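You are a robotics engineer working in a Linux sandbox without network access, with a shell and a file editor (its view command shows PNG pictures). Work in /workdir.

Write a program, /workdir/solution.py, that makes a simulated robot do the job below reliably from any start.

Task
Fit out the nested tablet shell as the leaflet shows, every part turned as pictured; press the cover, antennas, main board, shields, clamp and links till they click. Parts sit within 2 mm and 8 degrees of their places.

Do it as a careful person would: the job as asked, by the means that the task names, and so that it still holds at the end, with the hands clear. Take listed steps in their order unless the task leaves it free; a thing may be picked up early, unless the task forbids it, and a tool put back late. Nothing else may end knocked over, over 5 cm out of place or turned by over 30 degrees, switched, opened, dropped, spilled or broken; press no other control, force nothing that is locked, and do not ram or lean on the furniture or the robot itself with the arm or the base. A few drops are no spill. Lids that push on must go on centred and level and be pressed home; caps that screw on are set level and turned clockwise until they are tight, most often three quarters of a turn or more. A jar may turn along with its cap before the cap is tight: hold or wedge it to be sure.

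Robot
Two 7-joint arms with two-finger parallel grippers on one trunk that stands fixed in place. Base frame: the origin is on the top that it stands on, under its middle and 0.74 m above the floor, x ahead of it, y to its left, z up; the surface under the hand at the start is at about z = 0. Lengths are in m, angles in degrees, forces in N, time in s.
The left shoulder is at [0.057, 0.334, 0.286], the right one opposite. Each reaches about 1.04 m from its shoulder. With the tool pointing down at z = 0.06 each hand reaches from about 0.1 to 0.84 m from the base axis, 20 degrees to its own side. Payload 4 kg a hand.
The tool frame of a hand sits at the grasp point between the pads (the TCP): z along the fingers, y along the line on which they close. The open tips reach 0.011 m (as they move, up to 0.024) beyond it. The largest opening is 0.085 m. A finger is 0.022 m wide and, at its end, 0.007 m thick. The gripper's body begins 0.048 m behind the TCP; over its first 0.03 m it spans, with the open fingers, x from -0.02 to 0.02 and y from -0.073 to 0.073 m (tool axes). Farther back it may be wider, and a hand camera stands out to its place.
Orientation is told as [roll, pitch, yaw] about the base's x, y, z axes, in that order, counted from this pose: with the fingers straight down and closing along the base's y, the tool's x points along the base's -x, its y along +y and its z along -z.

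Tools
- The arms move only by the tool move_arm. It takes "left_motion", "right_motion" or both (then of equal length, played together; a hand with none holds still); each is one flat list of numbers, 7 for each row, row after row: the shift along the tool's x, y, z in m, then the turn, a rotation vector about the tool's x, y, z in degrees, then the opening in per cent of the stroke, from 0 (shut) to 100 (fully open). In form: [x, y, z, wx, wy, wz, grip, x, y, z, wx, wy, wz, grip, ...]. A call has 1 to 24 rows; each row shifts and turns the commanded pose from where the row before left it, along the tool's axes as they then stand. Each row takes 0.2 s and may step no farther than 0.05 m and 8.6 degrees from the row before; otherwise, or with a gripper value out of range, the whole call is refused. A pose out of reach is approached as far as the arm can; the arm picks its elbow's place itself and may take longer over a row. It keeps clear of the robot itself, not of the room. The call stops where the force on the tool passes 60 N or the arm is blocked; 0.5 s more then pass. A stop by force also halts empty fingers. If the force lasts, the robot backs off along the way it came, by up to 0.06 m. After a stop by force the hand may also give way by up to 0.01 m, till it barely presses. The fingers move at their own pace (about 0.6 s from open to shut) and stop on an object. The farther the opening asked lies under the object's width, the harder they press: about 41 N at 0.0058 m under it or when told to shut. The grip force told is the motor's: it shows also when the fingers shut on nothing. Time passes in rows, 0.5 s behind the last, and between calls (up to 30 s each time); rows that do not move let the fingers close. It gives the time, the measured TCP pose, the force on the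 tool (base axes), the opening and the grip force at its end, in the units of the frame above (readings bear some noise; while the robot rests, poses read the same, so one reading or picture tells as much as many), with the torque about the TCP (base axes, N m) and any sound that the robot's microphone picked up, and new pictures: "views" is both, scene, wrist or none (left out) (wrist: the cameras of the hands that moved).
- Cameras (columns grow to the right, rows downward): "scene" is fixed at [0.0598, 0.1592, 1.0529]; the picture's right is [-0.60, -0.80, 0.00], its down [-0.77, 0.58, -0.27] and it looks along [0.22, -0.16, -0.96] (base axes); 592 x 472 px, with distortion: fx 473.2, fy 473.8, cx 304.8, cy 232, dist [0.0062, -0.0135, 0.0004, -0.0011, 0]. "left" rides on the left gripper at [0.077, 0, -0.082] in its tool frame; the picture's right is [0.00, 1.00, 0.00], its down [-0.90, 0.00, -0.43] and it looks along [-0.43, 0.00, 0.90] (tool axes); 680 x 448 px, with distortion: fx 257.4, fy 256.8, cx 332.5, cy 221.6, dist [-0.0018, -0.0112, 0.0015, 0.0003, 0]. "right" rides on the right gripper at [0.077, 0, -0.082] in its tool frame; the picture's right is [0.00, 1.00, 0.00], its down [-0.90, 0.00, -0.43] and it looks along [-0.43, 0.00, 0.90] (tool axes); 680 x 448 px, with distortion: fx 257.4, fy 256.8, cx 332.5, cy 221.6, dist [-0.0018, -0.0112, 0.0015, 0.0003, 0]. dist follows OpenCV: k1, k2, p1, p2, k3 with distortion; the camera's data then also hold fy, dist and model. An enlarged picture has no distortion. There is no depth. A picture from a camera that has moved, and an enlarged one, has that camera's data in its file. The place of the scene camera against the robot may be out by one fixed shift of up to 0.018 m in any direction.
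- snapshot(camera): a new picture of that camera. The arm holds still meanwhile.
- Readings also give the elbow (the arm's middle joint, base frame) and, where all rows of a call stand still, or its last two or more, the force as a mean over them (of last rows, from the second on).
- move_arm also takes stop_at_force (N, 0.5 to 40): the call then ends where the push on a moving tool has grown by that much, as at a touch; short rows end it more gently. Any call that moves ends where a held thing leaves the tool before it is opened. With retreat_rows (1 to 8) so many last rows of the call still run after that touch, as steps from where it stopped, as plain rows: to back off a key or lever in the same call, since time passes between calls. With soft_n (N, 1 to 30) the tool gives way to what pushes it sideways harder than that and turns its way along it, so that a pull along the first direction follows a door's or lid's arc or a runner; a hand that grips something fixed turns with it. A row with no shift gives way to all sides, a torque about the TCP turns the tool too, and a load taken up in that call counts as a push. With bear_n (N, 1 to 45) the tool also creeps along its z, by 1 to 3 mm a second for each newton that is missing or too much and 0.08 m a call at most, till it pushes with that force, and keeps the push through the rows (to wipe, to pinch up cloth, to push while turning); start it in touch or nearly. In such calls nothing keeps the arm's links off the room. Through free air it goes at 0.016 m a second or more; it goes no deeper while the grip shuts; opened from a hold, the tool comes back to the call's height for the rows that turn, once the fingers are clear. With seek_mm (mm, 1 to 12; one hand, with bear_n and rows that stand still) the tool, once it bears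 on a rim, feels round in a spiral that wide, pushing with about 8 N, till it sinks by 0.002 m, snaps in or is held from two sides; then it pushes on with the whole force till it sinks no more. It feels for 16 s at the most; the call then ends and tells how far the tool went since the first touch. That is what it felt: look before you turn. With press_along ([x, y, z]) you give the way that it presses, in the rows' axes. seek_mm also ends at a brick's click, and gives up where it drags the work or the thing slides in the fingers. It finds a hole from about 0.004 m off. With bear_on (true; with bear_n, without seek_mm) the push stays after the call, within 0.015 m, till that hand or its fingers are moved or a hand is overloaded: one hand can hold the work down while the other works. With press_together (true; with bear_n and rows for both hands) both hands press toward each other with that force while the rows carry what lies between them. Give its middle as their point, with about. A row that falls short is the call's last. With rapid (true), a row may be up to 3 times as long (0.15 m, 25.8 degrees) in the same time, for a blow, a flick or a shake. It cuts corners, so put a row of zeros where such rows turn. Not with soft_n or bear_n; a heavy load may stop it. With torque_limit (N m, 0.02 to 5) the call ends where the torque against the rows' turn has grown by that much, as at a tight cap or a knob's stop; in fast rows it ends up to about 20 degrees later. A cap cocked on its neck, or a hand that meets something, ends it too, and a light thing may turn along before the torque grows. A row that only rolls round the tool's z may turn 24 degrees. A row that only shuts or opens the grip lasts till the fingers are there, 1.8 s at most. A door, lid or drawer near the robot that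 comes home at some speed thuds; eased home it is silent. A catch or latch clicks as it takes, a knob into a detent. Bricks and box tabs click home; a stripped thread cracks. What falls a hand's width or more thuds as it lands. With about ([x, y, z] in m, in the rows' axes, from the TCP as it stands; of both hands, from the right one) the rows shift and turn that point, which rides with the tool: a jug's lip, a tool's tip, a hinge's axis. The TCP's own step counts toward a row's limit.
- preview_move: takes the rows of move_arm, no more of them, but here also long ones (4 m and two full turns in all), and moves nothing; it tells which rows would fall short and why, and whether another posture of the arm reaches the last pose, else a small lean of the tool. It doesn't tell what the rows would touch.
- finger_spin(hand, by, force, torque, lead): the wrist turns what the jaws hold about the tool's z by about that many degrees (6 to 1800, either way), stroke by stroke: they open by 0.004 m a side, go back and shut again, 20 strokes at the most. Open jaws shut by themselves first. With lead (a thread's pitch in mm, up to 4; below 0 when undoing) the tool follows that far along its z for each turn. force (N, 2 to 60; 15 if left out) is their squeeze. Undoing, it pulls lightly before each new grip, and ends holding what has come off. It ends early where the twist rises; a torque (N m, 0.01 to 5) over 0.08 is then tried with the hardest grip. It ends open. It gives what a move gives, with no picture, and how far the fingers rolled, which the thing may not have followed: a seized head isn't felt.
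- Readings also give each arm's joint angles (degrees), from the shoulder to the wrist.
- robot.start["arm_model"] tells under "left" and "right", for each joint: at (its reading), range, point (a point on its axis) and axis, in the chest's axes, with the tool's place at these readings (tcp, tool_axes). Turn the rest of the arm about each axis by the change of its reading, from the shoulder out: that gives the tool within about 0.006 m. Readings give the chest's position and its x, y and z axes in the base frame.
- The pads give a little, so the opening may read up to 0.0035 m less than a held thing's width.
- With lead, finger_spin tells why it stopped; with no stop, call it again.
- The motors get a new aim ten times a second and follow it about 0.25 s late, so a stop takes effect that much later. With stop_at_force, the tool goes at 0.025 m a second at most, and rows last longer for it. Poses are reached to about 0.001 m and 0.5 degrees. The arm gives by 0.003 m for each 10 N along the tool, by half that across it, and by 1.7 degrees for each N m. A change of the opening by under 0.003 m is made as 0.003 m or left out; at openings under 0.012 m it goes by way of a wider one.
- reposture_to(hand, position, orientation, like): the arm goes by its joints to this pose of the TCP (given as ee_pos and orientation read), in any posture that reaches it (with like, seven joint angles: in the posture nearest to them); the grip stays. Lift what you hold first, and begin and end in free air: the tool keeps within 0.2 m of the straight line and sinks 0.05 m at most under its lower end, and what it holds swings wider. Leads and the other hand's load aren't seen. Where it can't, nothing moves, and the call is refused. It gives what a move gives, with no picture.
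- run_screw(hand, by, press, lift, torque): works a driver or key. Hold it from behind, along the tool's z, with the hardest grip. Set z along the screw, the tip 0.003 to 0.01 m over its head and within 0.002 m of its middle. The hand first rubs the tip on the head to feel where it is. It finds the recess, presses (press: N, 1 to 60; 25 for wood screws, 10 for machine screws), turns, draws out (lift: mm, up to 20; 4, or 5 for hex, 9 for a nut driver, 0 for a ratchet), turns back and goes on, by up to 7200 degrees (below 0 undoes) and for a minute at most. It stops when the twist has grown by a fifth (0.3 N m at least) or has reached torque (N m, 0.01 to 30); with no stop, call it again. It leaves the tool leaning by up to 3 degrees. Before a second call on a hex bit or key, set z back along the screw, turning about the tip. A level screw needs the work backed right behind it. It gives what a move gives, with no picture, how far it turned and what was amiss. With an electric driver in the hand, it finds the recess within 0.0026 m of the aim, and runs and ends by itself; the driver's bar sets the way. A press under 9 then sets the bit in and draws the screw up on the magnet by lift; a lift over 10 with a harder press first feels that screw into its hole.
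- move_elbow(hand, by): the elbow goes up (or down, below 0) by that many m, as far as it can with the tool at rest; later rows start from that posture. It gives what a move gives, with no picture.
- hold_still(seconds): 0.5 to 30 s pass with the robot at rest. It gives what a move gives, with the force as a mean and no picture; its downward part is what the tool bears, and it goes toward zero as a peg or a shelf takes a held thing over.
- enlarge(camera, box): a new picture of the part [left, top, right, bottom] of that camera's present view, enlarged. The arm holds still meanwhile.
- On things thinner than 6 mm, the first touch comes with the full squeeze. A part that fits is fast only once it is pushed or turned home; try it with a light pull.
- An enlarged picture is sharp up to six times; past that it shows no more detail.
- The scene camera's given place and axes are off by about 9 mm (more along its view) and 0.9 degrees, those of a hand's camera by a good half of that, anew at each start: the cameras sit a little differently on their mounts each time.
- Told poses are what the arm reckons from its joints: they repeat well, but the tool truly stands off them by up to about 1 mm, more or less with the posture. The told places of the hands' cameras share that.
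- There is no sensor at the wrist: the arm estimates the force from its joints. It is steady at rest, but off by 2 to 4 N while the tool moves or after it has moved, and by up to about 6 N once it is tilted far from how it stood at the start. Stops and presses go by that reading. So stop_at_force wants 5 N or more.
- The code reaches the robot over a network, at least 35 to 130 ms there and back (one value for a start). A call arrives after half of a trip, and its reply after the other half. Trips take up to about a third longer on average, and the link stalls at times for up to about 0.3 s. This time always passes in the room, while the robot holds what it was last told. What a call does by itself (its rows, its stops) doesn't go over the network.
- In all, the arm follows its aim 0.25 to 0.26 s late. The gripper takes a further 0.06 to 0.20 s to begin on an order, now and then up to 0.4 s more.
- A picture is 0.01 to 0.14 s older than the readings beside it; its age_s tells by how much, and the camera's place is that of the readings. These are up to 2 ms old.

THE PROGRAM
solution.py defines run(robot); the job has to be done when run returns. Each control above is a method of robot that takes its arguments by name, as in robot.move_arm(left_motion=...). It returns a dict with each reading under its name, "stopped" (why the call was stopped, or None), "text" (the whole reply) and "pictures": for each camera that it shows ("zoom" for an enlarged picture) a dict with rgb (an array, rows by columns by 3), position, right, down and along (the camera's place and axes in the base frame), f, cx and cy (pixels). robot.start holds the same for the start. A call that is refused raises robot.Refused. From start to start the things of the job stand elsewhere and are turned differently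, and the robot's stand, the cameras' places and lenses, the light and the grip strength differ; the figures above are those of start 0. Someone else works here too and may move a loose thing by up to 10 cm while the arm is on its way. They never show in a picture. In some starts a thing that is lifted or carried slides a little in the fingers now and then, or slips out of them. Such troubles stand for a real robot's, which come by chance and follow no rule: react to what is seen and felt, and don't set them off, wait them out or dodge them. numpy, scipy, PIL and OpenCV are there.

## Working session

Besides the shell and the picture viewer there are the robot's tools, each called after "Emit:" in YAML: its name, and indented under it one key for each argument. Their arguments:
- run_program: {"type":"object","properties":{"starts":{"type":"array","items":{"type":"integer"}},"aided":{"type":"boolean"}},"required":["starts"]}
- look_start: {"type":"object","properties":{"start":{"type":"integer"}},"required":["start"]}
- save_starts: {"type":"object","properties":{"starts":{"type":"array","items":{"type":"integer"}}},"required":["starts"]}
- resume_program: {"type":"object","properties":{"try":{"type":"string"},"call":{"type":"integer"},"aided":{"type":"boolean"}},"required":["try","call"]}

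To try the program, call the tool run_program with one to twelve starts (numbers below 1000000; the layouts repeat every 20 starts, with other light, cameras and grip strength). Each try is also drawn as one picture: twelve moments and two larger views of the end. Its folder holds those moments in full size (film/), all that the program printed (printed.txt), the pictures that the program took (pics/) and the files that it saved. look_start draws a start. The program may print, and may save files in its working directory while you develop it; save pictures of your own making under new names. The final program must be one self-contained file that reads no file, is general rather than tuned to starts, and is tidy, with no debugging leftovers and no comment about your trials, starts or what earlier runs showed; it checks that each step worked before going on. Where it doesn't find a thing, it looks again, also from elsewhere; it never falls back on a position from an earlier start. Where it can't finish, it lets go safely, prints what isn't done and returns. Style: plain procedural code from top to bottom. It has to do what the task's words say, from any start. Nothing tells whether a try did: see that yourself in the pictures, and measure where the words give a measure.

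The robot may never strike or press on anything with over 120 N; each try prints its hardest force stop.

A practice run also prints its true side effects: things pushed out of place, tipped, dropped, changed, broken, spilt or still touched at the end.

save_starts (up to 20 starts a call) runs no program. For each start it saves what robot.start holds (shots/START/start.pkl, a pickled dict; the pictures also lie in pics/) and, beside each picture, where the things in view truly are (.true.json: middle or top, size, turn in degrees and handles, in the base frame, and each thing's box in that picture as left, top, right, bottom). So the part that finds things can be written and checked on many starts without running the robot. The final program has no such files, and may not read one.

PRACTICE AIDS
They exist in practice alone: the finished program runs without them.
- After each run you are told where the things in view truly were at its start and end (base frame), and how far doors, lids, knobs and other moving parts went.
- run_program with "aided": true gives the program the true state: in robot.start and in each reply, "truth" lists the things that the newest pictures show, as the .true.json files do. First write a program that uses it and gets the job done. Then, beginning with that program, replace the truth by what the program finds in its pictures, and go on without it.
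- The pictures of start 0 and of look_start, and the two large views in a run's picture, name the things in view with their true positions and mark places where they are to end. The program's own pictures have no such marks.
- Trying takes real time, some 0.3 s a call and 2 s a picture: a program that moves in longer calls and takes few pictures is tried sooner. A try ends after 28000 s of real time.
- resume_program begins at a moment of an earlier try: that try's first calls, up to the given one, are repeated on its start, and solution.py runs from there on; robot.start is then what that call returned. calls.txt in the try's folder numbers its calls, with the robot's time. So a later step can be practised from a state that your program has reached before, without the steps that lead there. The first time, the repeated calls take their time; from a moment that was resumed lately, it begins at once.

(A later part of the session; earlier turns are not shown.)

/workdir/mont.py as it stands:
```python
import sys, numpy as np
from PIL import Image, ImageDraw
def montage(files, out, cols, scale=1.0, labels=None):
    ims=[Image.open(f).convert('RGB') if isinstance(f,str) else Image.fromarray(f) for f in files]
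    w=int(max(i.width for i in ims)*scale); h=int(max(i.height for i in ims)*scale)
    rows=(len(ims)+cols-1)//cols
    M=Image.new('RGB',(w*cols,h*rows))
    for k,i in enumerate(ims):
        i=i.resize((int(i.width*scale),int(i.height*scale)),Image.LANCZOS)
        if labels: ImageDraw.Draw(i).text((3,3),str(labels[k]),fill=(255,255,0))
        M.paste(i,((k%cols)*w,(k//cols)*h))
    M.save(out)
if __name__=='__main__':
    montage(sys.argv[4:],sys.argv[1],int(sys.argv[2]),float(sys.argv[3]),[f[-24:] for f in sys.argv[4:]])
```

Emit:
run_program:
  starts: [400,401,402,403,404,405,406,407,408,409,410,411]

```text
start 400: the program ran to its end; ended at 1375 s after 1369 calls; force stops 0; side effects: none; picture: runs/065_start400/film.png
truly, at the start (base frame, m): kitted charging board middle [0.401, -0.368, 0.015], turned 74.0 degrees; vibration motor middle [0.255, -0.193, 0.016], turned -106.0 degrees; headphone jack middle [0.237, -0.254, 0.016], turned 166.0 degrees; volume key block middle [0.261, -0.342, 0.016], turned -20.0 degrees; rear camera middle [0.266, 0.265, 0.016], turned -59.0 degrees; front camera middle [0.231, 0.341, 0.016], turned -73.0 degrees; battery cell middle [0.366, -0.22, 0.015], turned -104.0 degrees; speaker box middle [0.307, -0.177, 0.016], turned -103.0 degrees; battery cell middle [0.33, -0.339, 0.015], turned -108.0 degrees; speaker box middle [0.293, -0.235, 0.016], turned -14.0 degrees; port cover middle [0.273, -0.29, 0.015], turned -109.0 degrees; ribbon clamp middle [0.258, 0.396, 0.016], turned -69.0 degrees; main board middle [0.395, 0.314, 0.015], turned -63.0 degrees; large shield middle [0.39, 0.396, 0.012], turned 25.0 degrees; small shield middle [0.361, 0.457, 0.012], turned -68.0 degrees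; antenna middle [0.317, 0.274, 0.016], turned -62.0 degrees
truly, at the end (base frame, m): kitted charging board middle [0.32, -0.072, 0.015], turned 89.0 degrees; vibration motor middle [0.258, -0.018, 0.016], turned -107.0 degrees; headphone jack middle [0.383, -0.017, 0.016], turned -90.0 degrees; volume key block middle [0.383, 0.047, 0.016], turned -90.0 degrees; rear camera middle [0.379, 0.127, 0.017], turned -90.0 degrees; front camera middle [0.261, 0.126, 0.017], turned -90.0 degrees; battery cell middle [0.351, 0.011, 0.016], turned -90.0 degrees; speaker box middle [0.373, -0.06, 0.016], turned -89.0 degrees; battery cell middle [0.289, 0.011, 0.016], turned -90.0 degrees; speaker box middle [0.267, -0.059, 0.016], turned -90.0 degrees; port cover middle [0.32, -0.078, 0.018], turned -90.0 degrees; ribbon clamp middle [0.32, 0.067, 0.017], turned -90.0 degrees; main board middle [0.32, 0.103, 0.017], turned -90.0 degrees; large shield middle [0.344, 0.106, 0.019], turned 90.0 degrees; small shield middle [0.298, 0.106, 0.019], turned -90.0 degrees; antenna middle [0.379, 0.092, 0.016], turned -90.0 degrees
the left hand did not get through (stopped in row 13 (left hand): the held thing left the tool; the commanded pose is now the measured one); trying again
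All parts are fitted.

start 401: the program ran to its end; ended at 1984 s after 1557 calls; force stops 0; side effects: none; picture: runs/065_start401/film.png
truly, at the start (base frame, m): kitted charging board middle [0.366, -0.322, 0.015], turned 72.0 degrees; vibration motor middle [0.226, -0.143, 0.016], turned -108.0 degrees; headphone jack middle [0.206, -0.203, 0.016], turned 164.0 degrees; volume key block middle [0.227, -0.292, 0.016], turned -22.0 degrees; rear camera middle [0.193, 0.344, 0.016], turned -77.0 degrees; front camera middle [0.182, 0.427, 0.016], turned -91.0 degrees; battery cell middle [0.336, -0.174, 0.015], turned -106.0 degrees; speaker box middle [0.279, -0.128, 0.016], turned -105.0 degrees; battery cell middle [0.296, -0.291, 0.015], turned -110.0 degrees; speaker box middle [0.263, -0.186, 0.016], turned -16.0 degrees; port cover middle [0.241, -0.24, 0.015], turned -111.0 degrees; ribbon clamp middle [0.225, 0.471, 0.016], turned -87.0 degrees; main board middle [0.33, 0.351, 0.015], turned -81.0 degrees; large shield middle [0.35, 0.43, 0.012], turned 7.0 degrees; small shield middle [0.342, 0.497, 0.012], turned -86.0 degrees; antenna middle [0.244, 0.336, 0.016], turned -80.0 degrees
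truly, at the end (base frame, m): kitted charging board middle [0.271, -0.022, 0.015], turned 90.0 degrees; vibration motor middle [0.208, 0.032, 0.016], turned -107.0 degrees; headphone jack middle [0.333, 0.032, 0.016], turned -90.0 degrees; volume key block middle [0.333, 0.096, 0.016], turned -89.0 degrees; rear camera middle [0.329, 0.176, 0.017], turned -90.0 degrees; front camera middle [0.211, 0.176, 0.017], turned -90.0 degrees; battery cell middle [0.301, 0.061, 0.016], turned -90.0 degrees; speaker box middle [0.323, -0.01, 0.016], turned -91.0 degrees; battery cell middle [0.239, 0.061, 0.016], turned -90.0 degrees; speaker box middle [0.217, -0.01, 0.016], turned -90.0 degrees; port cover middle [0.27, -0.028, 0.018], turned -90.0 degrees; ribbon clamp middle [0.27, 0.117, 0.017], turned 90.0 degrees; main board middle [0.27, 0.153, 0.017], turned -90.0 degrees; large shield middle [0.294, 0.156, 0.019], turned 91.0 degrees; small shield middle [0.248, 0.156, 0.019], turned -90.0 degrees; antenna middle [0.329, 0.142, 0.016], turned -90.0 degrees
the left hand did not get through (stopped in row 19 (left hand): the held thing left the tool; the commanded pose is now the measured one); trying again
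the fingers did not close on the volume keys; trying again
the fingers did not close on the volume keys; trying again
the fingers did not close on the volume keys; trying again
the front camera is not there; looking elsewhere
the front camera is not there; looking elsewhere
All parts are fitted.

start 402: the program ran to its end; ended at 1639 s after 1463 calls; force stops 0; side effects: none; picture: runs/065_start402/film.png
truly, at the start (base frame, m): kitted charging board middle [0.389, -0.379, 0.015], turned 95.0 degrees; headphone jack middle [0.195, -0.33, 0.016], turned -173.0 degrees; volume key block middle [0.248, -0.404, 0.016], turned 1.0 degrees; rear camera middle [0.278, 0.333, 0.016], turned -94.0 degrees; front camera middle [0.293, 0.416, 0.016], turned -108.0 degrees; battery cell middle [0.304, -0.253, 0.015], turned -83.0 degrees; speaker box middle [0.234, -0.233, 0.016], turned -82.0 degrees; battery cell middle [0.312, -0.377, 0.015], turned -87.0 degrees; speaker box middle [0.241, -0.292, 0.016], turned 7.0 degrees; port cover middle [0.242, -0.35, 0.015], turned -88.0 degrees; ribbon clamp middle [0.347, 0.445, 0.016], turned -104.0 degrees; main board middle [0.411, 0.299, 0.015], turned -98.0 degrees; large shield middle [0.454, 0.369, 0.012], turned -10.0 degrees; small shield middle [0.466, 0.436, 0.012], turned -103.0 degrees; antenna middle [0.325, 0.311, 0.016], turned -97.0 degrees; battery link middle [0.393, 0.384, 0.014], turned -96.0 degrees
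truly, at the end (base frame, m): kitted charging board middle [0.321, -0.072, 0.015], turned 91.0 degrees; vibration motor middle [0.258, -0.018, 0.016], turned 6.0 degrees; headphone jack middle [0.383, -0.018, 0.016], turned -90.0 degrees; volume key block middle [0.383, 0.046, 0.016], turned -90.0 degrees; rear camera middle [0.379, 0.126, 0.017], turned -90.0 degrees; front camera middle [0.261, 0.126, 0.017], turned -88.0 degrees; battery cell middle [0.351, 0.011, 0.016], turned -90.0 degrees; speaker box middle [0.373, -0.06, 0.016], turned -90.0 degrees; battery cell middle [0.289, 0.011, 0.016], turned -90.0 degrees; speaker box middle [0.267, -0.06, 0.016], turned 90.0 degrees; port cover middle [0.32, -0.078, 0.018], turned -90.0 degrees; ribbon clamp middle [0.32, 0.067, 0.017], turned -90.0 degrees; main board middle [0.32, 0.103, 0.017], turned -90.0 degrees; large shield middle [0.344, 0.106, 0.019], turned 90.0 degrees; small shield middle [0.298, 0.106, 0.019], turned -90.0 degrees; antenna middle [0.379, 0.092, 0.016], turned -90.0 degrees
the left hand did not get through (stopped in row 4 (left hand): the held thing left the tool; the commanded pose is now the measured one); trying again
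the left hand did not get through (stopped in row 16 (left hand): the held thing left the tool; the commanded pose is now the measured one); trying again
All parts are fitted.

start 403: the program ran to its end; ended at 1427 s after 1347 calls; force stops 0; side effects: none; picture: runs/065_start403/film.png
truly, at the start (base frame, m): kitted charging board middle [0.343, -0.611, 0.015], turned 84.0 degrees; vibration motor middle [0.169, -0.465, 0.016], turned -96.0 degrees; headphone jack middle [0.162, -0.529, 0.016], turned 176.0 degrees; volume key block middle [0.201, -0.611, 0.016], turned -10.0 degrees; rear camera middle [0.103, 0.074, 0.016], turned -102.0 degrees; front camera middle [0.129, 0.154, 0.016], turned -116.0 degrees; battery cell middle [0.283, -0.472, 0.015], turned -94.0 degrees; speaker box middle [0.217, -0.44, 0.016], turned -93.0 degrees; battery cell middle [0.268, -0.595, 0.015], turned -98.0 degrees; speaker box middle [0.214, -0.5, 0.016], turned -4.0 degrees; port cover middle [0.204, -0.557, 0.015], turned -99.0 degrees; ribbon clamp middle [0.186, 0.175, 0.016], turned -112.0 degrees; main board middle [0.23, 0.022, 0.015], turned -106.0 degrees; large shield middle [0.282, 0.085, 0.012], turned -18.0 degrees; small shield middle [0.303, 0.15, 0.012], turned -111.0 degrees; antenna middle [0.146, 0.046, 0.016], turned -105.0 degrees
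truly, at the end (base frame, m): kitted charging board middle [0.27, -0.323, 0.015], turned 90.0 degrees; vibration motor middle [0.208, -0.268, 0.016], turned -72.0 degrees; headphone jack middle [0.333, -0.268, 0.016], turned -90.0 degrees; volume key block middle [0.333, -0.204, 0.016], turned -90.0 degrees; rear camera middle [0.329, -0.124, 0.017], turned -90.0 degrees; front camera middle [0.211, -0.124, 0.017], turned -90.0 degrees; battery cell middle [0.301, -0.239, 0.016], turned -90.0 degrees; speaker box middle [0.323, -0.31, 0.016], turned -90.0 degrees; battery cell middle [0.239, -0.239, 0.016], turned -90.0 degrees; speaker box middle [0.217, -0.31, 0.016], turned 90.0 degrees; port cover middle [0.27, -0.328, 0.018], turned -90.0 degrees; ribbon clamp middle [0.27, -0.183, 0.017], turned -90.0 degrees; main board middle [0.27, -0.147, 0.017], turned -90.0 degrees; large shield middle [0.294, -0.144, 0.019], turned -90.0 degrees; small shield middle [0.248, -0.144, 0.019], turned -90.0 degrees; antenna middle [0.329, -0.158, 0.016], turned -90.0 degrees
the right hand did not get through (stopped in row 2 (right hand): the held thing left the tool; the commanded pose is now the measured one); trying again
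the left hand did not get through (stopped in row 13 (left hand): the held thing left the tool; the commanded pose is now the measured one); trying again
All parts are fitted.

start 404: the program ran to its end; ended at 1426 s after 1343 calls; force stops 0; side effects: none; picture: runs/065_start404/film.png
truly, at the start (base frame, m): kitted charging board middle [0.421, -0.283, 0.015], turned 89.0 degrees; vibration motor middle [0.235, -0.152, 0.016], turned -91.0 degrees; headphone jack middle [0.233, -0.216, 0.016], turned -179.0 degrees; volume key block middle [0.279, -0.295, 0.016], turned -5.0 degrees; rear camera middle [0.188, 0.399, 0.016], turned -98.0 degrees; front camera middle [0.208, 0.481, 0.016], turned -112.0 degrees; battery cell middle [0.349, -0.15, 0.015], turned -89.0 degrees; speaker box middle [0.281, -0.123, 0.016], turned -88.0 degrees; battery cell middle [0.345, -0.274, 0.015], turned -93.0 degrees; speaker box middle [0.282, -0.183, 0.016], turned 1.0 degrees; port cover middle [0.277, -0.241, 0.015], turned -94.0 degrees; ribbon clamp middle [0.264, 0.506, 0.016], turned -108.0 degrees; main board middle [0.318, 0.356, 0.015], turned -102.0 degrees; large shield middle [0.366, 0.423, 0.012], turned -14.0 degrees; small shield middle [0.382, 0.489, 0.012], turned -107.0 degrees; antenna middle [0.233, 0.373, 0.016], turned -101.0 degrees
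truly, at the end (base frame, m): kitted charging board middle [0.271, 0.028, 0.015], turned 90.0 degrees; vibration motor middle [0.208, 0.082, 0.016], turned -91.0 degrees; headphone jack middle [0.333, 0.082, 0.016], turned -90.0 degrees; volume key block middle [0.333, 0.146, 0.016], turned -90.0 degrees; rear camera middle [0.329, 0.226, 0.017], turned -90.0 degrees; front camera middle [0.211, 0.226, 0.017], turned -90.0 degrees; battery cell middle [0.302, 0.111, 0.016], turned -90.0 degrees; speaker box middle [0.323, 0.04, 0.016], turned -90.0 degrees; battery cell middle [0.239, 0.111, 0.016], turned -90.0 degrees; speaker box middle [0.217, 0.04, 0.016], turned 90.0 degrees; port cover middle [0.27, 0.022, 0.018], turned -90.0 degrees; ribbon clamp middle [0.27, 0.167, 0.017], turned -90.0 degrees; main board middle [0.27, 0.203, 0.017], turned -90.0 degrees; large shield middle [0.294, 0.206, 0.019], turned -90.0 degrees; small shield middle [0.248, 0.206, 0.019], turned -90.0 degrees; antenna middle [0.329, 0.192, 0.016], turned -90.0 degrees
the right hand did not get through (stopped in row 14 (right hand): the held thing left the tool; the commanded pose is now the measured one); trying again
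All parts are fitted.

start 405: the program ran to its end; ended at 1276 s after 1235 calls; force stops 0; side effects: none; picture: runs/065_start405/film.png
truly, at the start (base frame, m): kitted charging board middle [0.337, -0.37, 0.015], turned 76.0 degrees; vibration motor middle [0.186, -0.2, 0.016], turned -104.0 degrees; headphone jack middle [0.17, -0.262, 0.016], turned 168.0 degrees; volume key block middle [0.196, -0.349, 0.016], turned -18.0 degrees; rear camera middle [0.201, 0.278, 0.016], turned -94.0 degrees; front camera middle [0.215, 0.361, 0.016], turned -108.0 degrees; battery cell middle [0.298, -0.224, 0.015], turned -102.0 degrees; speaker box middle [0.238, -0.182, 0.016], turned -101.0 degrees; battery cell middle [0.266, -0.344, 0.015], turned -106.0 degrees; speaker box middle [0.225, -0.241, 0.016], turned -12.0 degrees; port cover middle [0.208, -0.296, 0.015], turned -107.0 degrees; ribbon clamp middle [0.269, 0.39, 0.016], turned -104.0 degrees; main board middle [0.334, 0.245, 0.015], turned -98.0 degrees; large shield middle [0.377, 0.315, 0.012], turned -10.0 degrees; small shield middle [0.388, 0.382, 0.012], turned -103.0 degrees; antenna middle [0.248, 0.256, 0.016], turned -97.0 degrees
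truly, at the end (base frame, m): kitted charging board middle [0.321, -0.072, 0.015], turned 90.0 degrees; vibration motor middle [0.258, -0.018, 0.016], turned -108.0 degrees; headphone jack middle [0.383, -0.018, 0.016], turned -90.0 degrees; volume key block middle [0.383, 0.046, 0.016], turned -90.0 degrees; rear camera middle [0.38, 0.126, 0.017], turned -89.0 degrees; front camera middle [0.261, 0.126, 0.017], turned -90.0 degrees; battery cell middle [0.352, 0.011, 0.016], turned -90.0 degrees; speaker box middle [0.373, -0.06, 0.016], turned -90.0 degrees; battery cell middle [0.289, 0.011, 0.016], turned -90.0 degrees; speaker box middle [0.267, -0.06, 0.016], turned -90.0 degrees; port cover middle [0.32, -0.078, 0.018], turned -90.0 degrees; ribbon clamp middle [0.32, 0.067, 0.017], turned -90.0 degrees; main board middle [0.32, 0.103, 0.017], turned -90.0 degrees; large shield middle [0.344, 0.106, 0.019], turned -90.0 degrees; small shield middle [0.298, 0.106, 0.019], turned -90.0 degrees; antenna middle [0.379, 0.092, 0.016], turned -90.0 degrees
All parts are fitted.

start 406: the program ran to its end; ended at 1418 s after 1275 calls; force stops 0; side effects: none; picture: runs/065_start406/film.png
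truly, at the start (base frame, m): kitted charging board middle [0.397, -0.349, 0.015], turned 116.0 degrees; headphone jack middle [0.199, -0.375, 0.016], turned -152.0 degrees; volume key block middle [0.276, -0.424, 0.016], turned 22.0 degrees; rear camera middle [0.229, 0.325, 0.016], turned -99.0 degrees; front camera middle [0.25, 0.406, 0.016], turned -113.0 degrees; battery cell middle [0.272, -0.263, 0.015], turned -62.0 degrees; speaker box middle [0.2, -0.27, 0.016], turned -61.0 degrees; battery cell middle [0.325, -0.375, 0.015], turned -66.0 degrees; speaker box middle [0.228, -0.323, 0.016], turned 28.0 degrees; port cover middle [0.25, -0.376, 0.015], turned -67.0 degrees; ribbon clamp middle [0.306, 0.43, 0.016], turned -109.0 degrees; main board middle [0.358, 0.28, 0.015], turned -103.0 degrees; large shield middle [0.407, 0.346, 0.012], turned -15.0 degrees; small shield middle [0.425, 0.411, 0.012], turned -108.0 degrees; antenna middle [0.273, 0.299, 0.016], turned -102.0 degrees; battery link middle [0.347, 0.366, 0.014], turned -101.0 degrees
truly, at the end (base frame, m): kitted charging board middle [0.32, -0.072, 0.015], turned 91.0 degrees; vibration motor middle [0.258, -0.018, 0.016], turned 91.0 degrees; headphone jack middle [0.383, -0.018, 0.016], turned -90.0 degrees; volume key block middle [0.383, 0.046, 0.016], turned -90.0 degrees; rear camera middle [0.379, 0.126, 0.017], turned -90.0 degrees; front camera middle [0.261, 0.126, 0.017], turned -90.0 degrees; battery cell middle [0.351, 0.011, 0.016], turned -90.0 degrees; speaker box middle [0.373, -0.06, 0.016], turned -90.0 degrees; battery cell middle [0.289, 0.011, 0.016], turned -90.0 degrees; speaker box middle [0.267, -0.06, 0.016], turned 90.0 degrees; port cover middle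 [0.32, -0.078, 0.018], turned -90.0 degrees; ribbon clamp middle [0.32, 0.067, 0.017], turned -90.0 degrees; main board middle [0.32, 0.103, 0.017], turned -90.0 degrees; large shield middle [0.344, 0.106, 0.019], turned -90.0 degrees; small shield middle [0.298, 0.106, 0.019], turned -89.0 degrees; antenna middle [0.379, 0.092, 0.016], turned -90.0 degrees
All parts are fitted.

start 407: the program ran to its end; ended at 1492 s after 1397 calls; force stops 0; side effects: none; picture: runs/065_start407/film.png
truly, at the start (base frame, m): kitted charging board middle [0.41, -0.397, 0.015], turned 72.0 degrees; vibration motor middle [0.271, -0.217, 0.016], turned -108.0 degrees; headphone jack middle [0.25, -0.277, 0.016], turned 164.0 degrees; volume key block middle [0.27, -0.366, 0.016], turned -22.0 degrees; rear camera middle [0.268, 0.304, 0.016], turned -77.0 degrees; front camera middle [0.258, 0.388, 0.016], turned -91.0 degrees; battery cell middle [0.38, -0.248, 0.015], turned -106.0 degrees; speaker box middle [0.324, -0.202, 0.016], turned -105.0 degrees; battery cell middle [0.34, -0.365, 0.015], turned -110.0 degrees; speaker box middle [0.307, -0.26, 0.016], turned -16.0 degrees; port cover middle [0.285, -0.314, 0.015], turned -111.0 degrees; ribbon clamp middle [0.301, 0.431, 0.016], turned -87.0 degrees; main board middle [0.405, 0.311, 0.015], turned -81.0 degrees; large shield middle [0.425, 0.39, 0.012], turned 7.0 degrees; small shield middle [0.417, 0.457, 0.012], turned -86.0 degrees; antenna middle [0.319, 0.296, 0.016], turned -80.0 degrees
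truly, at the end (base frame, m): kitted charging board middle [0.32, -0.072, 0.015], turned 90.0 degrees; vibration motor middle [0.258, -0.018, 0.016], turned -110.0 degrees; headphone jack middle [0.383, -0.018, 0.016], turned -90.0 degrees; volume key block middle [0.383, 0.046, 0.016], turned -90.0 degrees; rear camera middle [0.379, 0.126, 0.017], turned -90.0 degrees; front camera middle [0.261, 0.126, 0.017], turned -90.0 degrees; battery cell middle [0.351, 0.011, 0.016], turned -90.0 degrees; speaker box middle [0.373, -0.06, 0.016], turned -90.0 degrees; battery cell middle [0.289, 0.011, 0.016], turned -90.0 degrees; speaker box middle [0.267, -0.059, 0.016], turned -90.0 degrees; port cover middle [0.32, -0.078, 0.018], turned -90.0 degrees; ribbon clamp middle [0.32, 0.067, 0.017], turned -90.0 degrees; main board middle [0.32, 0.103, 0.017], turned -90.0 degrees; large shield middle [0.344, 0.106, 0.019], turned 90.0 degrees; small shield middle [0.298, 0.106, 0.019], turned -90.0 degrees; antenna middle [0.379, 0.092, 0.016], turned -90.0 degrees
the left hand did not get through (stopped in row 9 (left hand): the held thing left the tool; the commanded pose is now the measured one); trying again
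the right hand did not get through (stopped in row 4 (right hand): the held thing left the tool; the commanded pose is now the measured one); trying again
All parts are fitted.

start 408: the program ran to its end; ended at 1447 s after 1386 calls; force stops 0; side effects: none; picture: runs/065_start408/film.png
truly, at the start (base frame, m): kitted charging board middle [0.307, -0.58, 0.015], turned 121.0 degrees; vibration motor middle [0.08, -0.568, 0.016], turned -59.0 degrees; headphone jack middle [0.112, -0.623, 0.016], turned -147.0 degrees; volume key block middle [0.193, -0.665, 0.016], turned 27.0 degrees; rear camera middle [0.176, -0.015, 0.016], turned -69.0 degrees; front camera middle [0.155, 0.066, 0.016], turned -83.0 degrees; battery cell middle [0.175, -0.505, 0.015], turned -57.0 degrees; speaker box middle [0.104, -0.519, 0.016], turned -56.0 degrees; battery cell middle [0.238, -0.612, 0.015], turned -61.0 degrees; speaker box middle [0.136, -0.569, 0.016], turned 33.0 degrees; port cover middle [0.163, -0.62, 0.015], turned -62.0 degrees; ribbon clamp middle [0.192, 0.115, 0.016], turned -79.0 degrees; main board middle [0.311, 0.009, 0.015], turned -73.0 degrees; large shield middle [0.321, 0.091, 0.012], turned 15.0 degrees; small shield middle [0.304, 0.156, 0.012], turned -78.0 degrees; antenna middle [0.228, -0.016, 0.016], turned -72.0 degrees
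truly, at the end (base frame, m): kitted charging board middle [0.27, -0.323, 0.015], turned 91.0 degrees; vibration motor middle [0.208, -0.268, 0.016], turned -60.0 degrees; headphone jack middle [0.333, -0.268, 0.016], turned -90.0 degrees; volume key block middle [0.333, -0.205, 0.016], turned -90.0 degrees; rear camera middle [0.329, -0.124, 0.017], turned -90.0 degrees; front camera middle [0.211, -0.124, 0.017], turned -89.0 degrees; battery cell middle [0.301, -0.24, 0.016], turned -90.0 degrees; speaker box middle [0.323, -0.311, 0.016], turned -90.0 degrees; battery cell middle [0.239, -0.24, 0.016], turned -90.0 degrees; speaker box middle [0.217, -0.31, 0.016], turned 90.0 degrees; port cover middle [0.27, -0.329, 0.018], turned -90.0 degrees; ribbon clamp middle [0.27, -0.183, 0.017], turned -90.0 degrees; main board middle [0.27, -0.147, 0.017], turned -90.0 degrees; large shield middle [0.294, -0.144, 0.019], turned 90.0 degrees; small shield middle [0.248, -0.144, 0.019], turned -90.0 degrees; antenna middle [0.329, -0.158, 0.016], turned -90.0 degrees
the left hand did not get through (stopped in row 4 (left hand): the held thing left the tool; the commanded pose is now the measured one); trying again
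All parts are fitted.

start 409: the program ran to its end; ended at 1297 s after 1236 calls; force stops 0; side effects: none; picture: runs/065_start409/film.png
truly, at the start (base frame, m): kitted charging board middle [0.425, -0.386, 0.015], turned 80.0 degrees; vibration motor middle [0.262, -0.227, 0.016], turned -100.0 degrees; headphone jack middle [0.25, -0.29, 0.016], turned 172.0 degrees; volume key block middle [0.283, -0.375, 0.016], turned -14.0 degrees; rear camera middle [0.289, 0.285, 0.016], turned -54.0 degrees; front camera middle [0.246, 0.357, 0.016], turned -68.0 degrees; battery cell middle [0.375, -0.243, 0.015], turned -98.0 degrees; speaker box middle [0.312, -0.206, 0.016], turned -97.0 degrees; battery cell middle [0.351, -0.365, 0.015], turned -102.0 degrees; speaker box middle [0.304, -0.265, 0.016], turned -8.0 degrees; port cover middle [0.29, -0.322, 0.015], turned -103.0 degrees; ribbon clamp middle [0.268, 0.414, 0.016], turned -64.0 degrees; main board middle [0.412, 0.345, 0.015], turned -58.0 degrees; large shield middle [0.399, 0.426, 0.012], turned 30.0 degrees; small shield middle [0.365, 0.485, 0.012], turned -63.0 degrees; antenna middle [0.339, 0.298, 0.016], turned -57.0 degrees
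truly, at the end (base frame, m): kitted charging board middle [0.321, -0.072, 0.015], turned 91.0 degrees; vibration motor middle [0.258, -0.018, 0.016], turned -99.0 degrees; headphone jack middle [0.383, -0.018, 0.016], turned -90.0 degrees; volume key block middle [0.384, 0.046, 0.016], turned -90.0 degrees; rear camera middle [0.379, 0.126, 0.017], turned -90.0 degrees; front camera middle [0.261, 0.126, 0.017], turned -87.0 degrees; battery cell middle [0.351, 0.011, 0.016], turned -90.0 degrees; speaker box middle [0.373, -0.06, 0.016], turned -90.0 degrees; battery cell middle [0.289, 0.011, 0.016], turned -90.0 degrees; speaker box middle [0.267, -0.06, 0.016], turned -90.0 degrees; port cover middle [0.32, -0.078, 0.018], turned -91.0 degrees; ribbon clamp middle [0.32, 0.067, 0.017], turned -90.0 degrees; main board middle [0.32, 0.103, 0.017], turned -90.0 degrees; large shield middle [0.344, 0.106, 0.019], turned 89.0 degrees; small shield middle [0.298, 0.106, 0.019], turned -91.0 degrees; antenna middle [0.379, 0.092, 0.016], turned -90.0 degrees
All parts are fitted.

start 410: the program ran to its end; ended at 1303 s after 1204 calls; force stops 0; side effects: none; picture: runs/065_start410/film.png
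truly, at the start (base frame, m): kitted charging board middle [0.364, -0.115, 0.015], turned 116.0 degrees; vibration motor middle [0.139, -0.083, 0.016], turned -64.0 degrees; headphone jack middle [0.166, -0.141, 0.016], turned -152.0 degrees; volume key block middle [0.243, -0.19, 0.016], turned 22.0 degrees; rear camera middle [0.227, 0.442, 0.016], turned -74.0 degrees; front camera middle [0.211, 0.524, 0.016], turned -88.0 degrees; battery cell middle [0.239, -0.029, 0.015], turned -62.0 degrees; speaker box middle [0.167, -0.035, 0.016], turned -61.0 degrees; battery cell middle [0.292, -0.141, 0.015], turned -66.0 degrees; speaker box middle [0.195, -0.088, 0.016], turned 28.0 degrees; port cover middle [0.217, -0.142, 0.015], turned -67.0 degrees; ribbon clamp middle [0.252, 0.57, 0.016], turned -84.0 degrees; main board middle [0.363, 0.457, 0.015], turned -78.0 degrees; large shield middle [0.379, 0.537, 0.012], turned 10.0 degrees; small shield middle [0.367, 0.604, 0.012], turned -83.0 degrees; antenna middle [0.278, 0.437, 0.016], turned -77.0 degrees
truly, at the end (base frame, m): kitted charging board middle [0.32, 0.128, 0.015], turned 91.0 degrees; vibration motor middle [0.258, 0.183, 0.016], turned -63.0 degrees; headphone jack middle [0.383, 0.182, 0.016], turned -90.0 degrees; volume key block middle [0.383, 0.246, 0.016], turned -90.0 degrees; rear camera middle [0.379, 0.327, 0.017], turned -90.0 degrees; front camera middle [0.261, 0.327, 0.017], turned -90.0 degrees; battery cell middle [0.351, 0.211, 0.016], turned -90.0 degrees; speaker box middle [0.373, 0.141, 0.016], turned -90.0 degrees; battery cell middle [0.289, 0.211, 0.016], turned -90.0 degrees; speaker box middle [0.267, 0.14, 0.016], turned 90.0 degrees; port cover middle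 [0.32, 0.122, 0.018], turned -91.0 degrees; ribbon clamp middle [0.32, 0.267, 0.017], turned -90.0 degrees; main board middle [0.32, 0.303, 0.017], turned -90.0 degrees; large shield middle [0.344, 0.306, 0.019], turned 90.0 degrees; small shield middle [0.298, 0.306, 0.019], turned -90.0 degrees; antenna middle [0.379, 0.292, 0.016], turned -90.0 degrees
All parts are fitted.

start 411: the program ran to its end; ended at 3136 s after 2387 calls; force stops 0; side effects: none; picture: runs/065_start411/film.png
truly, at the start (base frame, m): kitted charging board middle [0.422, -0.361, 0.015], turned 95.0 degrees; vibration motor middle [0.223, -0.25, 0.016], turned -85.0 degrees; headphone jack middle [0.228, -0.314, 0.016], turned -173.0 degrees; volume key block middle [0.282, -0.387, 0.016], turned 1.0 degrees; rear camera middle [0.241, 0.225, 0.016], turned -57.0 degrees; front camera middle [0.202, 0.299, 0.016], turned -71.0 degrees; battery cell middle [0.337, -0.236, 0.015], turned -83.0 degrees; speaker box middle [0.267, -0.216, 0.016], turned -82.0 degrees; battery cell middle [0.346, -0.359, 0.015], turned -87.0 degrees; speaker box middle [0.274, -0.275, 0.016], turned 7.0 degrees; port cover middle [0.275, -0.334, 0.015], turned -88.0 degrees; ribbon clamp middle [0.228, 0.355, 0.016], turned -67.0 degrees; main board middle [0.367, 0.279, 0.015], turned -61.0 degrees; large shield middle [0.359, 0.36, 0.012], turned 27.0 degrees; small shield middle [0.328, 0.42, 0.012], turned -66.0 degrees; antenna middle [0.292, 0.235, 0.016], turned -60.0 degrees
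truly, at the end (base frame, m): kitted charging board middle [0.27, -0.122, 0.015], turned 90.0 degrees; vibration motor middle [0.208, -0.068, 0.016], turned -74.0 degrees; headphone jack middle [0.333, -0.067, 0.016], turned -90.0 degrees; volume key block middle [0.333, -0.004, 0.016], turned -90.0 degrees; rear camera middle [0.329, 0.077, 0.017], turned -90.0 degrees; front camera middle [0.211, 0.076, 0.017], turned 180.0 degrees; battery cell middle [0.337, -0.236, 0.015], turned -83.0 degrees; speaker box middle [0.323, -0.109, 0.016], turned -90.0 degrees; battery cell middle [0.346, -0.359, 0.015], turned -87.0 degrees; speaker box middle [0.217, -0.11, 0.016], turned 90.0 degrees; port cover middle [0.27, -0.128, 0.018], turned -90.0 degrees; ribbon clamp middle [0.243, -0.032, 0.017], turned 44.0 degrees; main board middle [0.27, 0.053, 0.017], turned -90.0 degrees; large shield middle [0.294, 0.056, 0.019], turned 90.0 degrees; small shield middle [0.248, 0.056, 0.019], turned -90.0 degrees; antenna middle [0.329, 0.042, 0.016], turned -90.0 degrees
the right hand did not get through (stopped in row 14 (right hand): the held thing left the tool; the commanded pose is now the measured one); trying again
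the left hand did not get through (stopped in row 5 (left hand): the held thing left the tool; the commanded pose is now the measured one); trying again
Stopped: the ribbon clamp could not be fitted. Not done: ribbon clamp, battery cell, battery cell, battery link, battery link
```

```bash
cd /workdir && cat runs/065_start411/printed.txt && ls runs/065_start411 && ls runs/065_start411/pics | wc -l && grep -n "held thing" runs/065_start411/calls.txt | cut -c1-200; sed -n 1,5p runs/065_start411/calls.txt | cut -c1-250; cat last.sh; cat mk.sh; cat devlib.py
```

```text
the right hand did not get through (stopped in row 14 (right hand): the held thing left the tool; the commanded pose is now the measured one); trying again
the left hand did not get through (stopped in row 5 (left hand): the held thing left the tool; the commanded pose is now the measured one); trying again
Stopped: the ribbon clamp could not be fitted. Not done: ribbon clamp, battery cell, battery cell, battery link, battery link
calls.txt
film
film.png
pics
printed.txt
solution.py
614
1 0.8 s move_arm
2 6.2 s move_arm
3 6.9 s move_arm
4 7.7 s move_arm
5 13.1 s move_arm
#!/bin/bash
# last.sh RUN: montage of the last enlarged picture of each start
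python3 mont.py v/last.jpg 3 0.75 $(for d in runs/$1_*; do ls -v $d/pics/*zoom*.png | tail -1; done)
#!/bin/bash
# mk.sh "python args for dev_run"
cat src/*.py devlib.py > solution.py
printf '\ndef run(robot):\n    dev_run(robot,%s)\n' "$1" >> solution.py
python3 -c "import ast;ast.parse(open('solution.py').read())"

import pickle,time,os,traceback,builtins
cv2.setNumThreads(1)
LOG=open('log.txt','w',buffering=1); JL=open('joints.txt','w',buffering=1)
def print(*a): builtins.print(*a,file=LOG)
np.set_printoptions(precision=2,suppress=True,linewidth=200)
KN={'kitted charging board':CHARGING_BOARD,'vibration motor':MOTOR,'headphone jack':JACK,'volume key block':KEYS,'rear camera':REAR_CAMERA,'front camera':FRONT_CAMERA,'battery cell':CELL,'speaker box':SPEAKER,'port cover':COVER,'ribbon clamp':CLAMP,'main board':MAIN_BOARD,'large shield':LARGE_SHIELD,'small shield':SMALL_SHIELD,'antenna':ANTENNA,'battery link':LINK}
def plain(o):
    if isinstance(o,Frame): return ('#F',tuple(o))
    if isinstance(o,Pose): return ('#P',tuple(o))
    if isinstance(o,SimpleNamespace): return ('#N',{k:plain(v) for k,v in vars(o).items() if k!='robot'})
    return o
def unplain(o):
    if isinstance(o,tuple) and len(o)==2 and isinstance(o[0],str) and o[0][0]=='#':
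        return Frame(*o[1]) if o[0]=='#F' else Pose(*o[1]) if o[0]=='#P' else SimpleNamespace(**{k:unplain(v) for k,v in o[1].items()})
    return o
CALLS=[0]; ROBOT=[None]; T0=time.time()
def save_job(job,name):
    pickle.dump(dict(calls=CALLS[0],hands=[plain(h) for h in job.hands],fitted=[SEATS.index(s) for s in job.fitted],
        mats=[tuple(m) for m in job.mats],stands={SEATS.index(s):tuple(f) for s,f in job.stands.items()}),open(name,'wb')); print('STATE',name,'after call',CALLS[0],'real %.0fs cpu %.0fs'%(time.time()-T0,time.process_time()))
def load_job(robot,name):
    d=pickle.load(open(name,'rb')); hands=[unplain(h) for h in d['hands']]; CALLS[0]=d['calls']
    for h in hands: h.robot=robot
    return SimpleNamespace(hands=hands,fitted=[SEATS[n] for n in d['fitted']],failed=[],mats=[Frame(*m) for m in d.get('mats',[])],stands={SEATS[n]:Frame(*f) for n,f in d.get('stands',{}).items()})
class Spy:
    def __init__(s,robot): s.r=robot; s.start=robot.start; s.Refused=robot.Refused; s.last=None; s.truth=None; ROBOT[0]=s; s.joints={}
    def __getattr__(s,n):
        f=getattr(s.r,n)
        def g(**k):
            CALLS[0]+=1
            try: r=f(**k)
            except s.Refused as e: print('   ## REFUSED',CALLS[0],n,e); raise
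            if n in('reposture_to','move_elbow'): print('   elbow',n,k['hand'],s.joints.get(k['hand']),'->',r[k['hand']+'_joint angles'],'t=%.0f'%r['time'],r['stopped'] or '')
            s.last=r
            s.joints.update({h:r[h+'_joint angles'] for h in ('left','right') if h+'_joint angles' in r})
            for h in ('left','right'):
                if n=='move_arm' and h+'_motion' in k: builtins.print(CALLS[0],h,*r[h+'_ee_pos'],*r[h+'_orientation'],*r[h+'_joint angles'],*r[h+'_elbow'],file=JL)
            if r.get('truth'): s.truth=r['truth']
            extra=[l for l in r['text'].split('\n') if ('out of reach' in l or not l.startswith(('left','right','time','chest','stops so far'))) and l.strip()] if n in('move_arm','hold_still') else []
            if n=='preview_move' and 'fall short' in r['text']: extra=[r['text'][r['text'].find('(row'):][:70]]
            if extra or r.get('stopped'): print('   ##',CALLS[0],n,'t=%.0f'%r.get('time',0),extra)
            return r
        return g
def overlay(v,kind,F,col=(255,0,255)):
    im=v.image.copy()
    p,n,d=edges_of(kind); eye=inward(F,v.camera.origin)
    p=p-np.outer(d*(np.sum((eye-p)*n,-1)>0),UP)
    for q in project(v,outward(F,p)): cv2.circle(im,(int(round(q[0]*8)),int(round(q[1]*8))),8,col,-1,cv2.LINE_AA,3)
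    return im
NF=[0]; KEEP=[]
def record(tag,kind,views,F,**more):
    n=NF[0]; NF[0]+=1
    truth=[t for t in ROBOT[0].truth or [] if t['name'] in KN and KN[t['name']].name==kind.name]
    pickle.dump(dict(tag=tag,kind=kind.name,views=[plain(v) for v in views],F=tuple(F),truth=truth,**more),open('rec%03d.pkl'%n,'wb'))
    ims=[overlay(v,kind,F) for v in views]; ims=[cv2.resize(i,(i.shape[1]*400//i.shape[0],400)) for i in ims]
    cv2.imwrite('rec%03d.jpg'%n,np.hstack(ims)[...,::-1])
    return n,truth
_cv=close_view
def close_view(hand,points):
    KEEP.append(_cv(hand,points)); del KEEP[:-2]; return KEEP[-1]
_fib=fit_in_both; TRIED=[]
def fit_in_both(*a,**k):
    r=_fib(*a,**k)
    if not k: TRIED.append(r)
    return r
_rg=recognise
def recognise(views,kind,guess,shell,relief):
    del TRIED[:]; r=None
    try: r=_rg(views,kind,guess,shell,relief); return r
    finally:
        shape,F=r or (kind,max(TRIED,key=lambda t:t[0])[1]); s=max(TRIED,key=lambda t:t[0]-0.2*np.linalg.norm(t[1].origin-F.origin))[0]
        n,truth=record('exam',shape,views,F,guess=tuple(guess),shell=tuple(shell)); P=relative(shell,F)
        mid=outward(F,UP*shape.size[2]/2); t=min(truth,key=lambda t:np.linalg.norm(np.array(t['centre'])*1000-mid),default=None)
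        print('   exam#%d %s sup %.2f/%d'%(n,min(JOB[0].hands,key=lambda h:h.parked).name[0],s,len(TRIED)),'NONE' if not r else '' if shape is kind else 'DOWN' if shape.size[0]>shape.size[2] else 'SIDE',P.origin[:2].round(1),'z %.1f yaw %.0f tilt %.1f'%(F.origin[2],yaw_of(P),tilt_of(F)),'moved %.1f'%np.linalg.norm((F.origin-guess.origin)[:2]),
              *(['| true',(np.array(t['centre'])*1000-mid).round(1),'tilt',t['tilt'],'yaw',t['yaw']] if t else []))
_to=turn_over
def turn_over(hands,shape,place):
    print('  TURN'); r=_to(hands,shape,place); return r
_su=stand_up
def stand_up(hands,shape,place):
    r=_su(hands,shape,place); h=min(hands,key=lambda h:h.parked); v=view_of(h,shape,compose(h.shell,r),14)
    n,truth=record('stood',shape,[v],compose(h.shell,r)); print('   stood#%d'%n,[(inward(compose(h.shell,r),np.array(t['centre'])*1000).round(1),t['tilt']) for t in truth]); return r
_co=confirm
def confirm(hand,kind,frame):
    try: r=_co(hand,kind,frame); return r
    finally:
        F,s=fit_part(KEEP[-1],kind,frame,2.5,2.0); n,_=record('conf',kind,KEEP[-1:],F); print('   conf#%d sup %.2f'%(n,s),relative(frame,F).origin[:2])
_go=go
def go(hand,goal,step=35.0,**k):
    c=CALLS[0]; _go(hand,goal,step,**k)
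    if k: print('   nudged %d'%(CALLS[0]-c),hand.tool.origin-goal.position,'F',hand.force)
_mv=move
def move(hand,goal,step=35.0,**o):
    r=_mv(hand,goal,step,**o)
    if step<=2: print('   push',hand.tool.origin-goal.position,'F',hand.force)
    return r
_so=set_opening
def set_opening(hand,o):
    _so(hand,o); print('   open %.1f gap %.1f sq %.1f'%(o,hand.gap,hand.squeeze),'F',hand.force,'t=%.1f'%ROBOT[0].last['time'])
_fb=find_bosses
def find_bosses(view,shell,search):
    r=_fb(view,shell,search)
    if search<10: BOS[:]=list(r[0])
    return r
BOS=[]
_ss=sight_shell
def sight_shell(hand):
    S=_ss(hand); here=inward(hand.shell,hand.tool.origin)*[1,1,0]
    print('   shell',len(BOS),inward(hand.shell,outward(S,here))-here,'%.2f'%yaw_of(relative(hand.shell,S))); LASTSHELL[:]=[S]; return S
LASTSHELL=[]
_take=take
def take(hand,kind,frame,g):
    print('  carry',hand.name,'grip',g.yaw,g.lean,g.tips,'drop %.1f'%g.drop,*(['SLANT %.0f'%np.linalg.norm(kind.slant[3:])] if any(kind.slant) else []),'d %.0f'%np.linalg.norm(wrist_from_shoulder(hand,gripping(hand,frame,g))))
    return _take(hand,kind,frame,g)
DROPS={}; STEP=[0]
_sd=set_down
def set_down(hand,kind,goal,grip):
    if not any(np.allclose(goal.origin,frame_of(s).origin) and s.kind.name==kind.name for s in SEATS): print('  REST',goal.origin,'%.0f'%yaw_of(goal))
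    if DROPS.get(STEP[0]):
        yaw0=hand.pose.yaw; share=DROPS[STEP[0]].pop(0); end=unwound(hand,carrying(hand,kind,compose(hand.shell,goal),grip))
        frames=path(hand,hand.pose,end,18,7.5); k=int(share*len(frames)); tail=frames[max(k-8,0):k+3]
        if k>8: send(hand,frames[:k-8])
        rows=rows_along(hand.aim,tail,hand.opening); hand.opening=grip.width+3
        for n in range(min(k,8),len(tail)): rows[7*n+6]=100*hand.opening/STROKE
        take_reading(hand,hand.robot.move_arm(**{hand.name+'_motion':rows},views='none'))
        hand.aim,hand.pose=hand.tool,unwound(hand,pose_of(hand.tool)); hand.squeeze=0
        print('   turned by %.0f'%(hand.pose.yaw-yaw0)); raise Trouble('DEV DROP at %.2f'%share)
    return _sd(hand,kind,goal,grip)
_ch=check_hold
def check_hold(hand,kind,grip):
    F=held_frame(hand,grip)
    try: r=_ch(hand,kind,grip)
    finally: n,_=record('hold',kind,KEEP[-1:],held_frame(hand,grip),grip=tuple(grip))
    v=KEEP[-1]; al=turn('z',grip.yaw)[:,0]; s,d=max((edge_support(v,kind,held_frame(hand,grip._replace(tips=grip.tips+al*x))),x) for x in np.arange(-5,5.1,0.25))
    print('  SLID' if abs(d)>1.3 or s<0.45 else '   hold',n,d,'sup0 %.2f sup %.2f'%(edge_support(v,kind,held_frame(hand,grip)),s),'gap %.1f'%hand.gap); return r
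_is=in_seat
def in_seat(hand,seat,place):
    del LASTSHELL[:]; r=_is(hand,seat,place); frame=compose(hand.shell,place)
    if LASTSHELL: e=relative(frame_of(seat),relative(LASTSHELL[0],frame)); print('  INSEAT' if r else '  OFFSEAT',e.origin,'%.1f'%yaw_of(e),'tilt %.1f'%tilt_of(e))
    return r
_pr=press
def press(hands,seat):
    r=_pr(hands,seat); print('  HOME' if r else '  NOT HOME'); return r
def show_truth(robot,kind,shell):
    for t in robot.truth or []:
        if KN.get(t['name']) is kind: print('   TRUTH',t['name'],inward(shell,np.array(t['centre'])*1000)[:2],t['yaw'],'tilt',t['tilt'],t['foot_top_z'])
_fo=fit_one; UPTO=[19]
ONLY=set(); FLIP=set(); RE=[False]; NORE=[False]
def fit_one(job,seat,place):
    n=SEATS.index(seat); JOB[:]=[job]
    if RE[0]: print('  RECHECK',n)
    else:
        save_job(job,'j%02d.pkl'%n); STEP[0]=n
        if n>=UPTO[0]: raise Trouble('dev stop')
        if ONLY and n not in ONLY: return True
        print('=====',n,seat.kind.name)
    try:
        if n in FLIP and not RE[0]:
            job.relief,job.failed,job.slides,job.attempts,job.heading=bench_relief(job,seat),[],[],Counter(),None
            hand,_,place=look_at(job,seat,place); shape=postures(seat.kind)[1]; ts=turning_seat(job,shape)
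            held=DROPS.pop(n,None); shape=shape._replace(period=min(shape.period,180))
            if seat.kind.size[0]!=shape.size[0]: place=nudged(place,[0,0,0,0,0,90])
            carry=choose_carry(job,ts,place); carry=carry._replace(start=carry.start)
            start=compose(carry.hand.shell,carry.start); set_down(carry.hand,shape,carry.goal,take(carry.hand,shape,start,carry.grip))
            place=turn_over(job.hands,shape,carry.goal); print('  PREFLIPPED')
        return _fo(job,seat,place) or NORE[0]
    except Trouble as e:
        if not GO_ON: raise
        print('  GAVE UP',e); job.fitted.append(seat); return True
    finally: show_truth(ROBOT[0],seat.kind,job.hands[0].shell)
_re=recheck
def recheck(job):
    RE[0]=True
    try: _re(job)
    finally: RE[0]=False
_dr=drag
def drag(hands,kind,frame,goal,relief):
    print('  DRAG',(goal.origin-frame.origin)[:2].round(0),'%.0f'%wrap(yaw_of(goal)-yaw_of(frame),kind.period or 1)); _dr(hands,kind,frame,goal,relief)
_ho=hover
def hover(hands,point,yaw):
    h,t=_ho(hands,point,yaw); print('   hover',h.name,'lean',t.lean); return h,t
_sup=side_up
def side_up(job,shape,place):
    h=job.heading; r=_sup(job,shape,place)
    if h is not None and (shape is not KEYS or abs(wrap(yaw_of(place)-h))>10): print('  KEYS expect %.0f see %.0f'%(wrap(h),yaw_of(place)),'FLIPPED' if r[0] is not shape else '')
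    return r
JOB=[]; GO_ON=False
_run=run
def dev_run(robot,state=None,upto=19,drop=0.0,tries=8,go_on=False,skip=(),norecheck=False,flip=(),lost=None,often=(),only=(),twice=()):
    global TRIES,GO_ON
    robot=Spy(robot); UPTO[0]=upto; TRIES=tries; GO_ON=go_on; NORE[0]=norecheck; FLIP.update(flip); ONLY.update(only)
    rng=np.random.default_rng(int(abs(sum(robot.start['left_ee_pos']))*1e4)+upto)
    for n in range(19):
        if rng.random()<(0.9 if n in often else drop) and n not in skip: DROPS[n]=list(rng.uniform(0.05,0.98,1+twice.count(n))**1.3)
    try:
        if state:
            job=load_job(robot,'/workdir/runs/'+state)
            if not job.stands: find_stands(job)
            if lost:
                for h in job.hands:
                    take_reading(h,robot.start); h.aim=h.tool; h.pose=unwound(h,pose_of(h.tool)); h.parked=h.tool.origin[2]>440
                let_go(min(job.hands,key=lambda h:h.parked)); fit_one(job,SEATS[len(job.fitted)],level_frame(*lost))
            for seat in SEATS[len(job.fitted):]:
                try:
                    if not fit_one(job,seat,job.stands.get(seat)) or seat is SEATS[-1]: recheck(job)
                except Trouble as e: print('Stopped',e); break
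        else: _run(robot)
        if JOB and len(JOB[0].fitted)==19:
            for h,v,_,_ in overlook(JOB[0].hands,0,0,125,0)[:1]: cv2.imwrite('end.jpg',close_view(h,outward(h.shell,corners(125,80))).image[...,::-1])
        print('END real %.0fs'%(time.time()-T0))
    except Exception: print('CRASH',traceback.format_exc())
_ov=overlook; NO=[0]
def overlook(hands,x,y,half,yaw):
    r=_ov(hands,x,y,half,yaw)
    if r:
        pickle.dump(dict(pics=[(plain(h),plain(v),m,hf) for h,v,m,hf in r],truth=ROBOT[0].truth,step=STEP[0]),open('over%02d.pkl'%NO[0],'wb'))
        print('   over#%d'%NO[0],r[0][0].name,'at %.0f %.0f'%(x,y),'z %.0f'%r[0][0].pose.position[2]); NO[0]+=1
    return r
_ac=adjust_camera
def adjust_camera(hand,sightings):
    m=_ac(hand,sightings); print('   calib',hand.name,len(sightings),len(sightings[-1][1]),'yaw %.0f z %.0f miss %.3f'%(hand.pose.yaw,hand.pose.position[2],m),hand.shell.origin[:2],'%.2f'%yaw_of(hand.shell)); return m
_cf=can_follow
def can_follow(hand,poses):
    r=_cf(hand,poses)
    if not r and all(within_reach(hand,p) for p in poses):
        f=lambda p:'(%s yaw %.0f lean %.0f d %.0f az %.0f)'%(p.position.round(),unwound(hand,p).yaw,p.lean,np.linalg.norm(wrist_from_shoulder(hand,p)),bearing(hand,p))
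        print('   CANNOT',hand.name,'J',ROBOT[0].joints.get(hand.name),'->',f(poses[0]),'..',f(poses[-1]))
    return r
```

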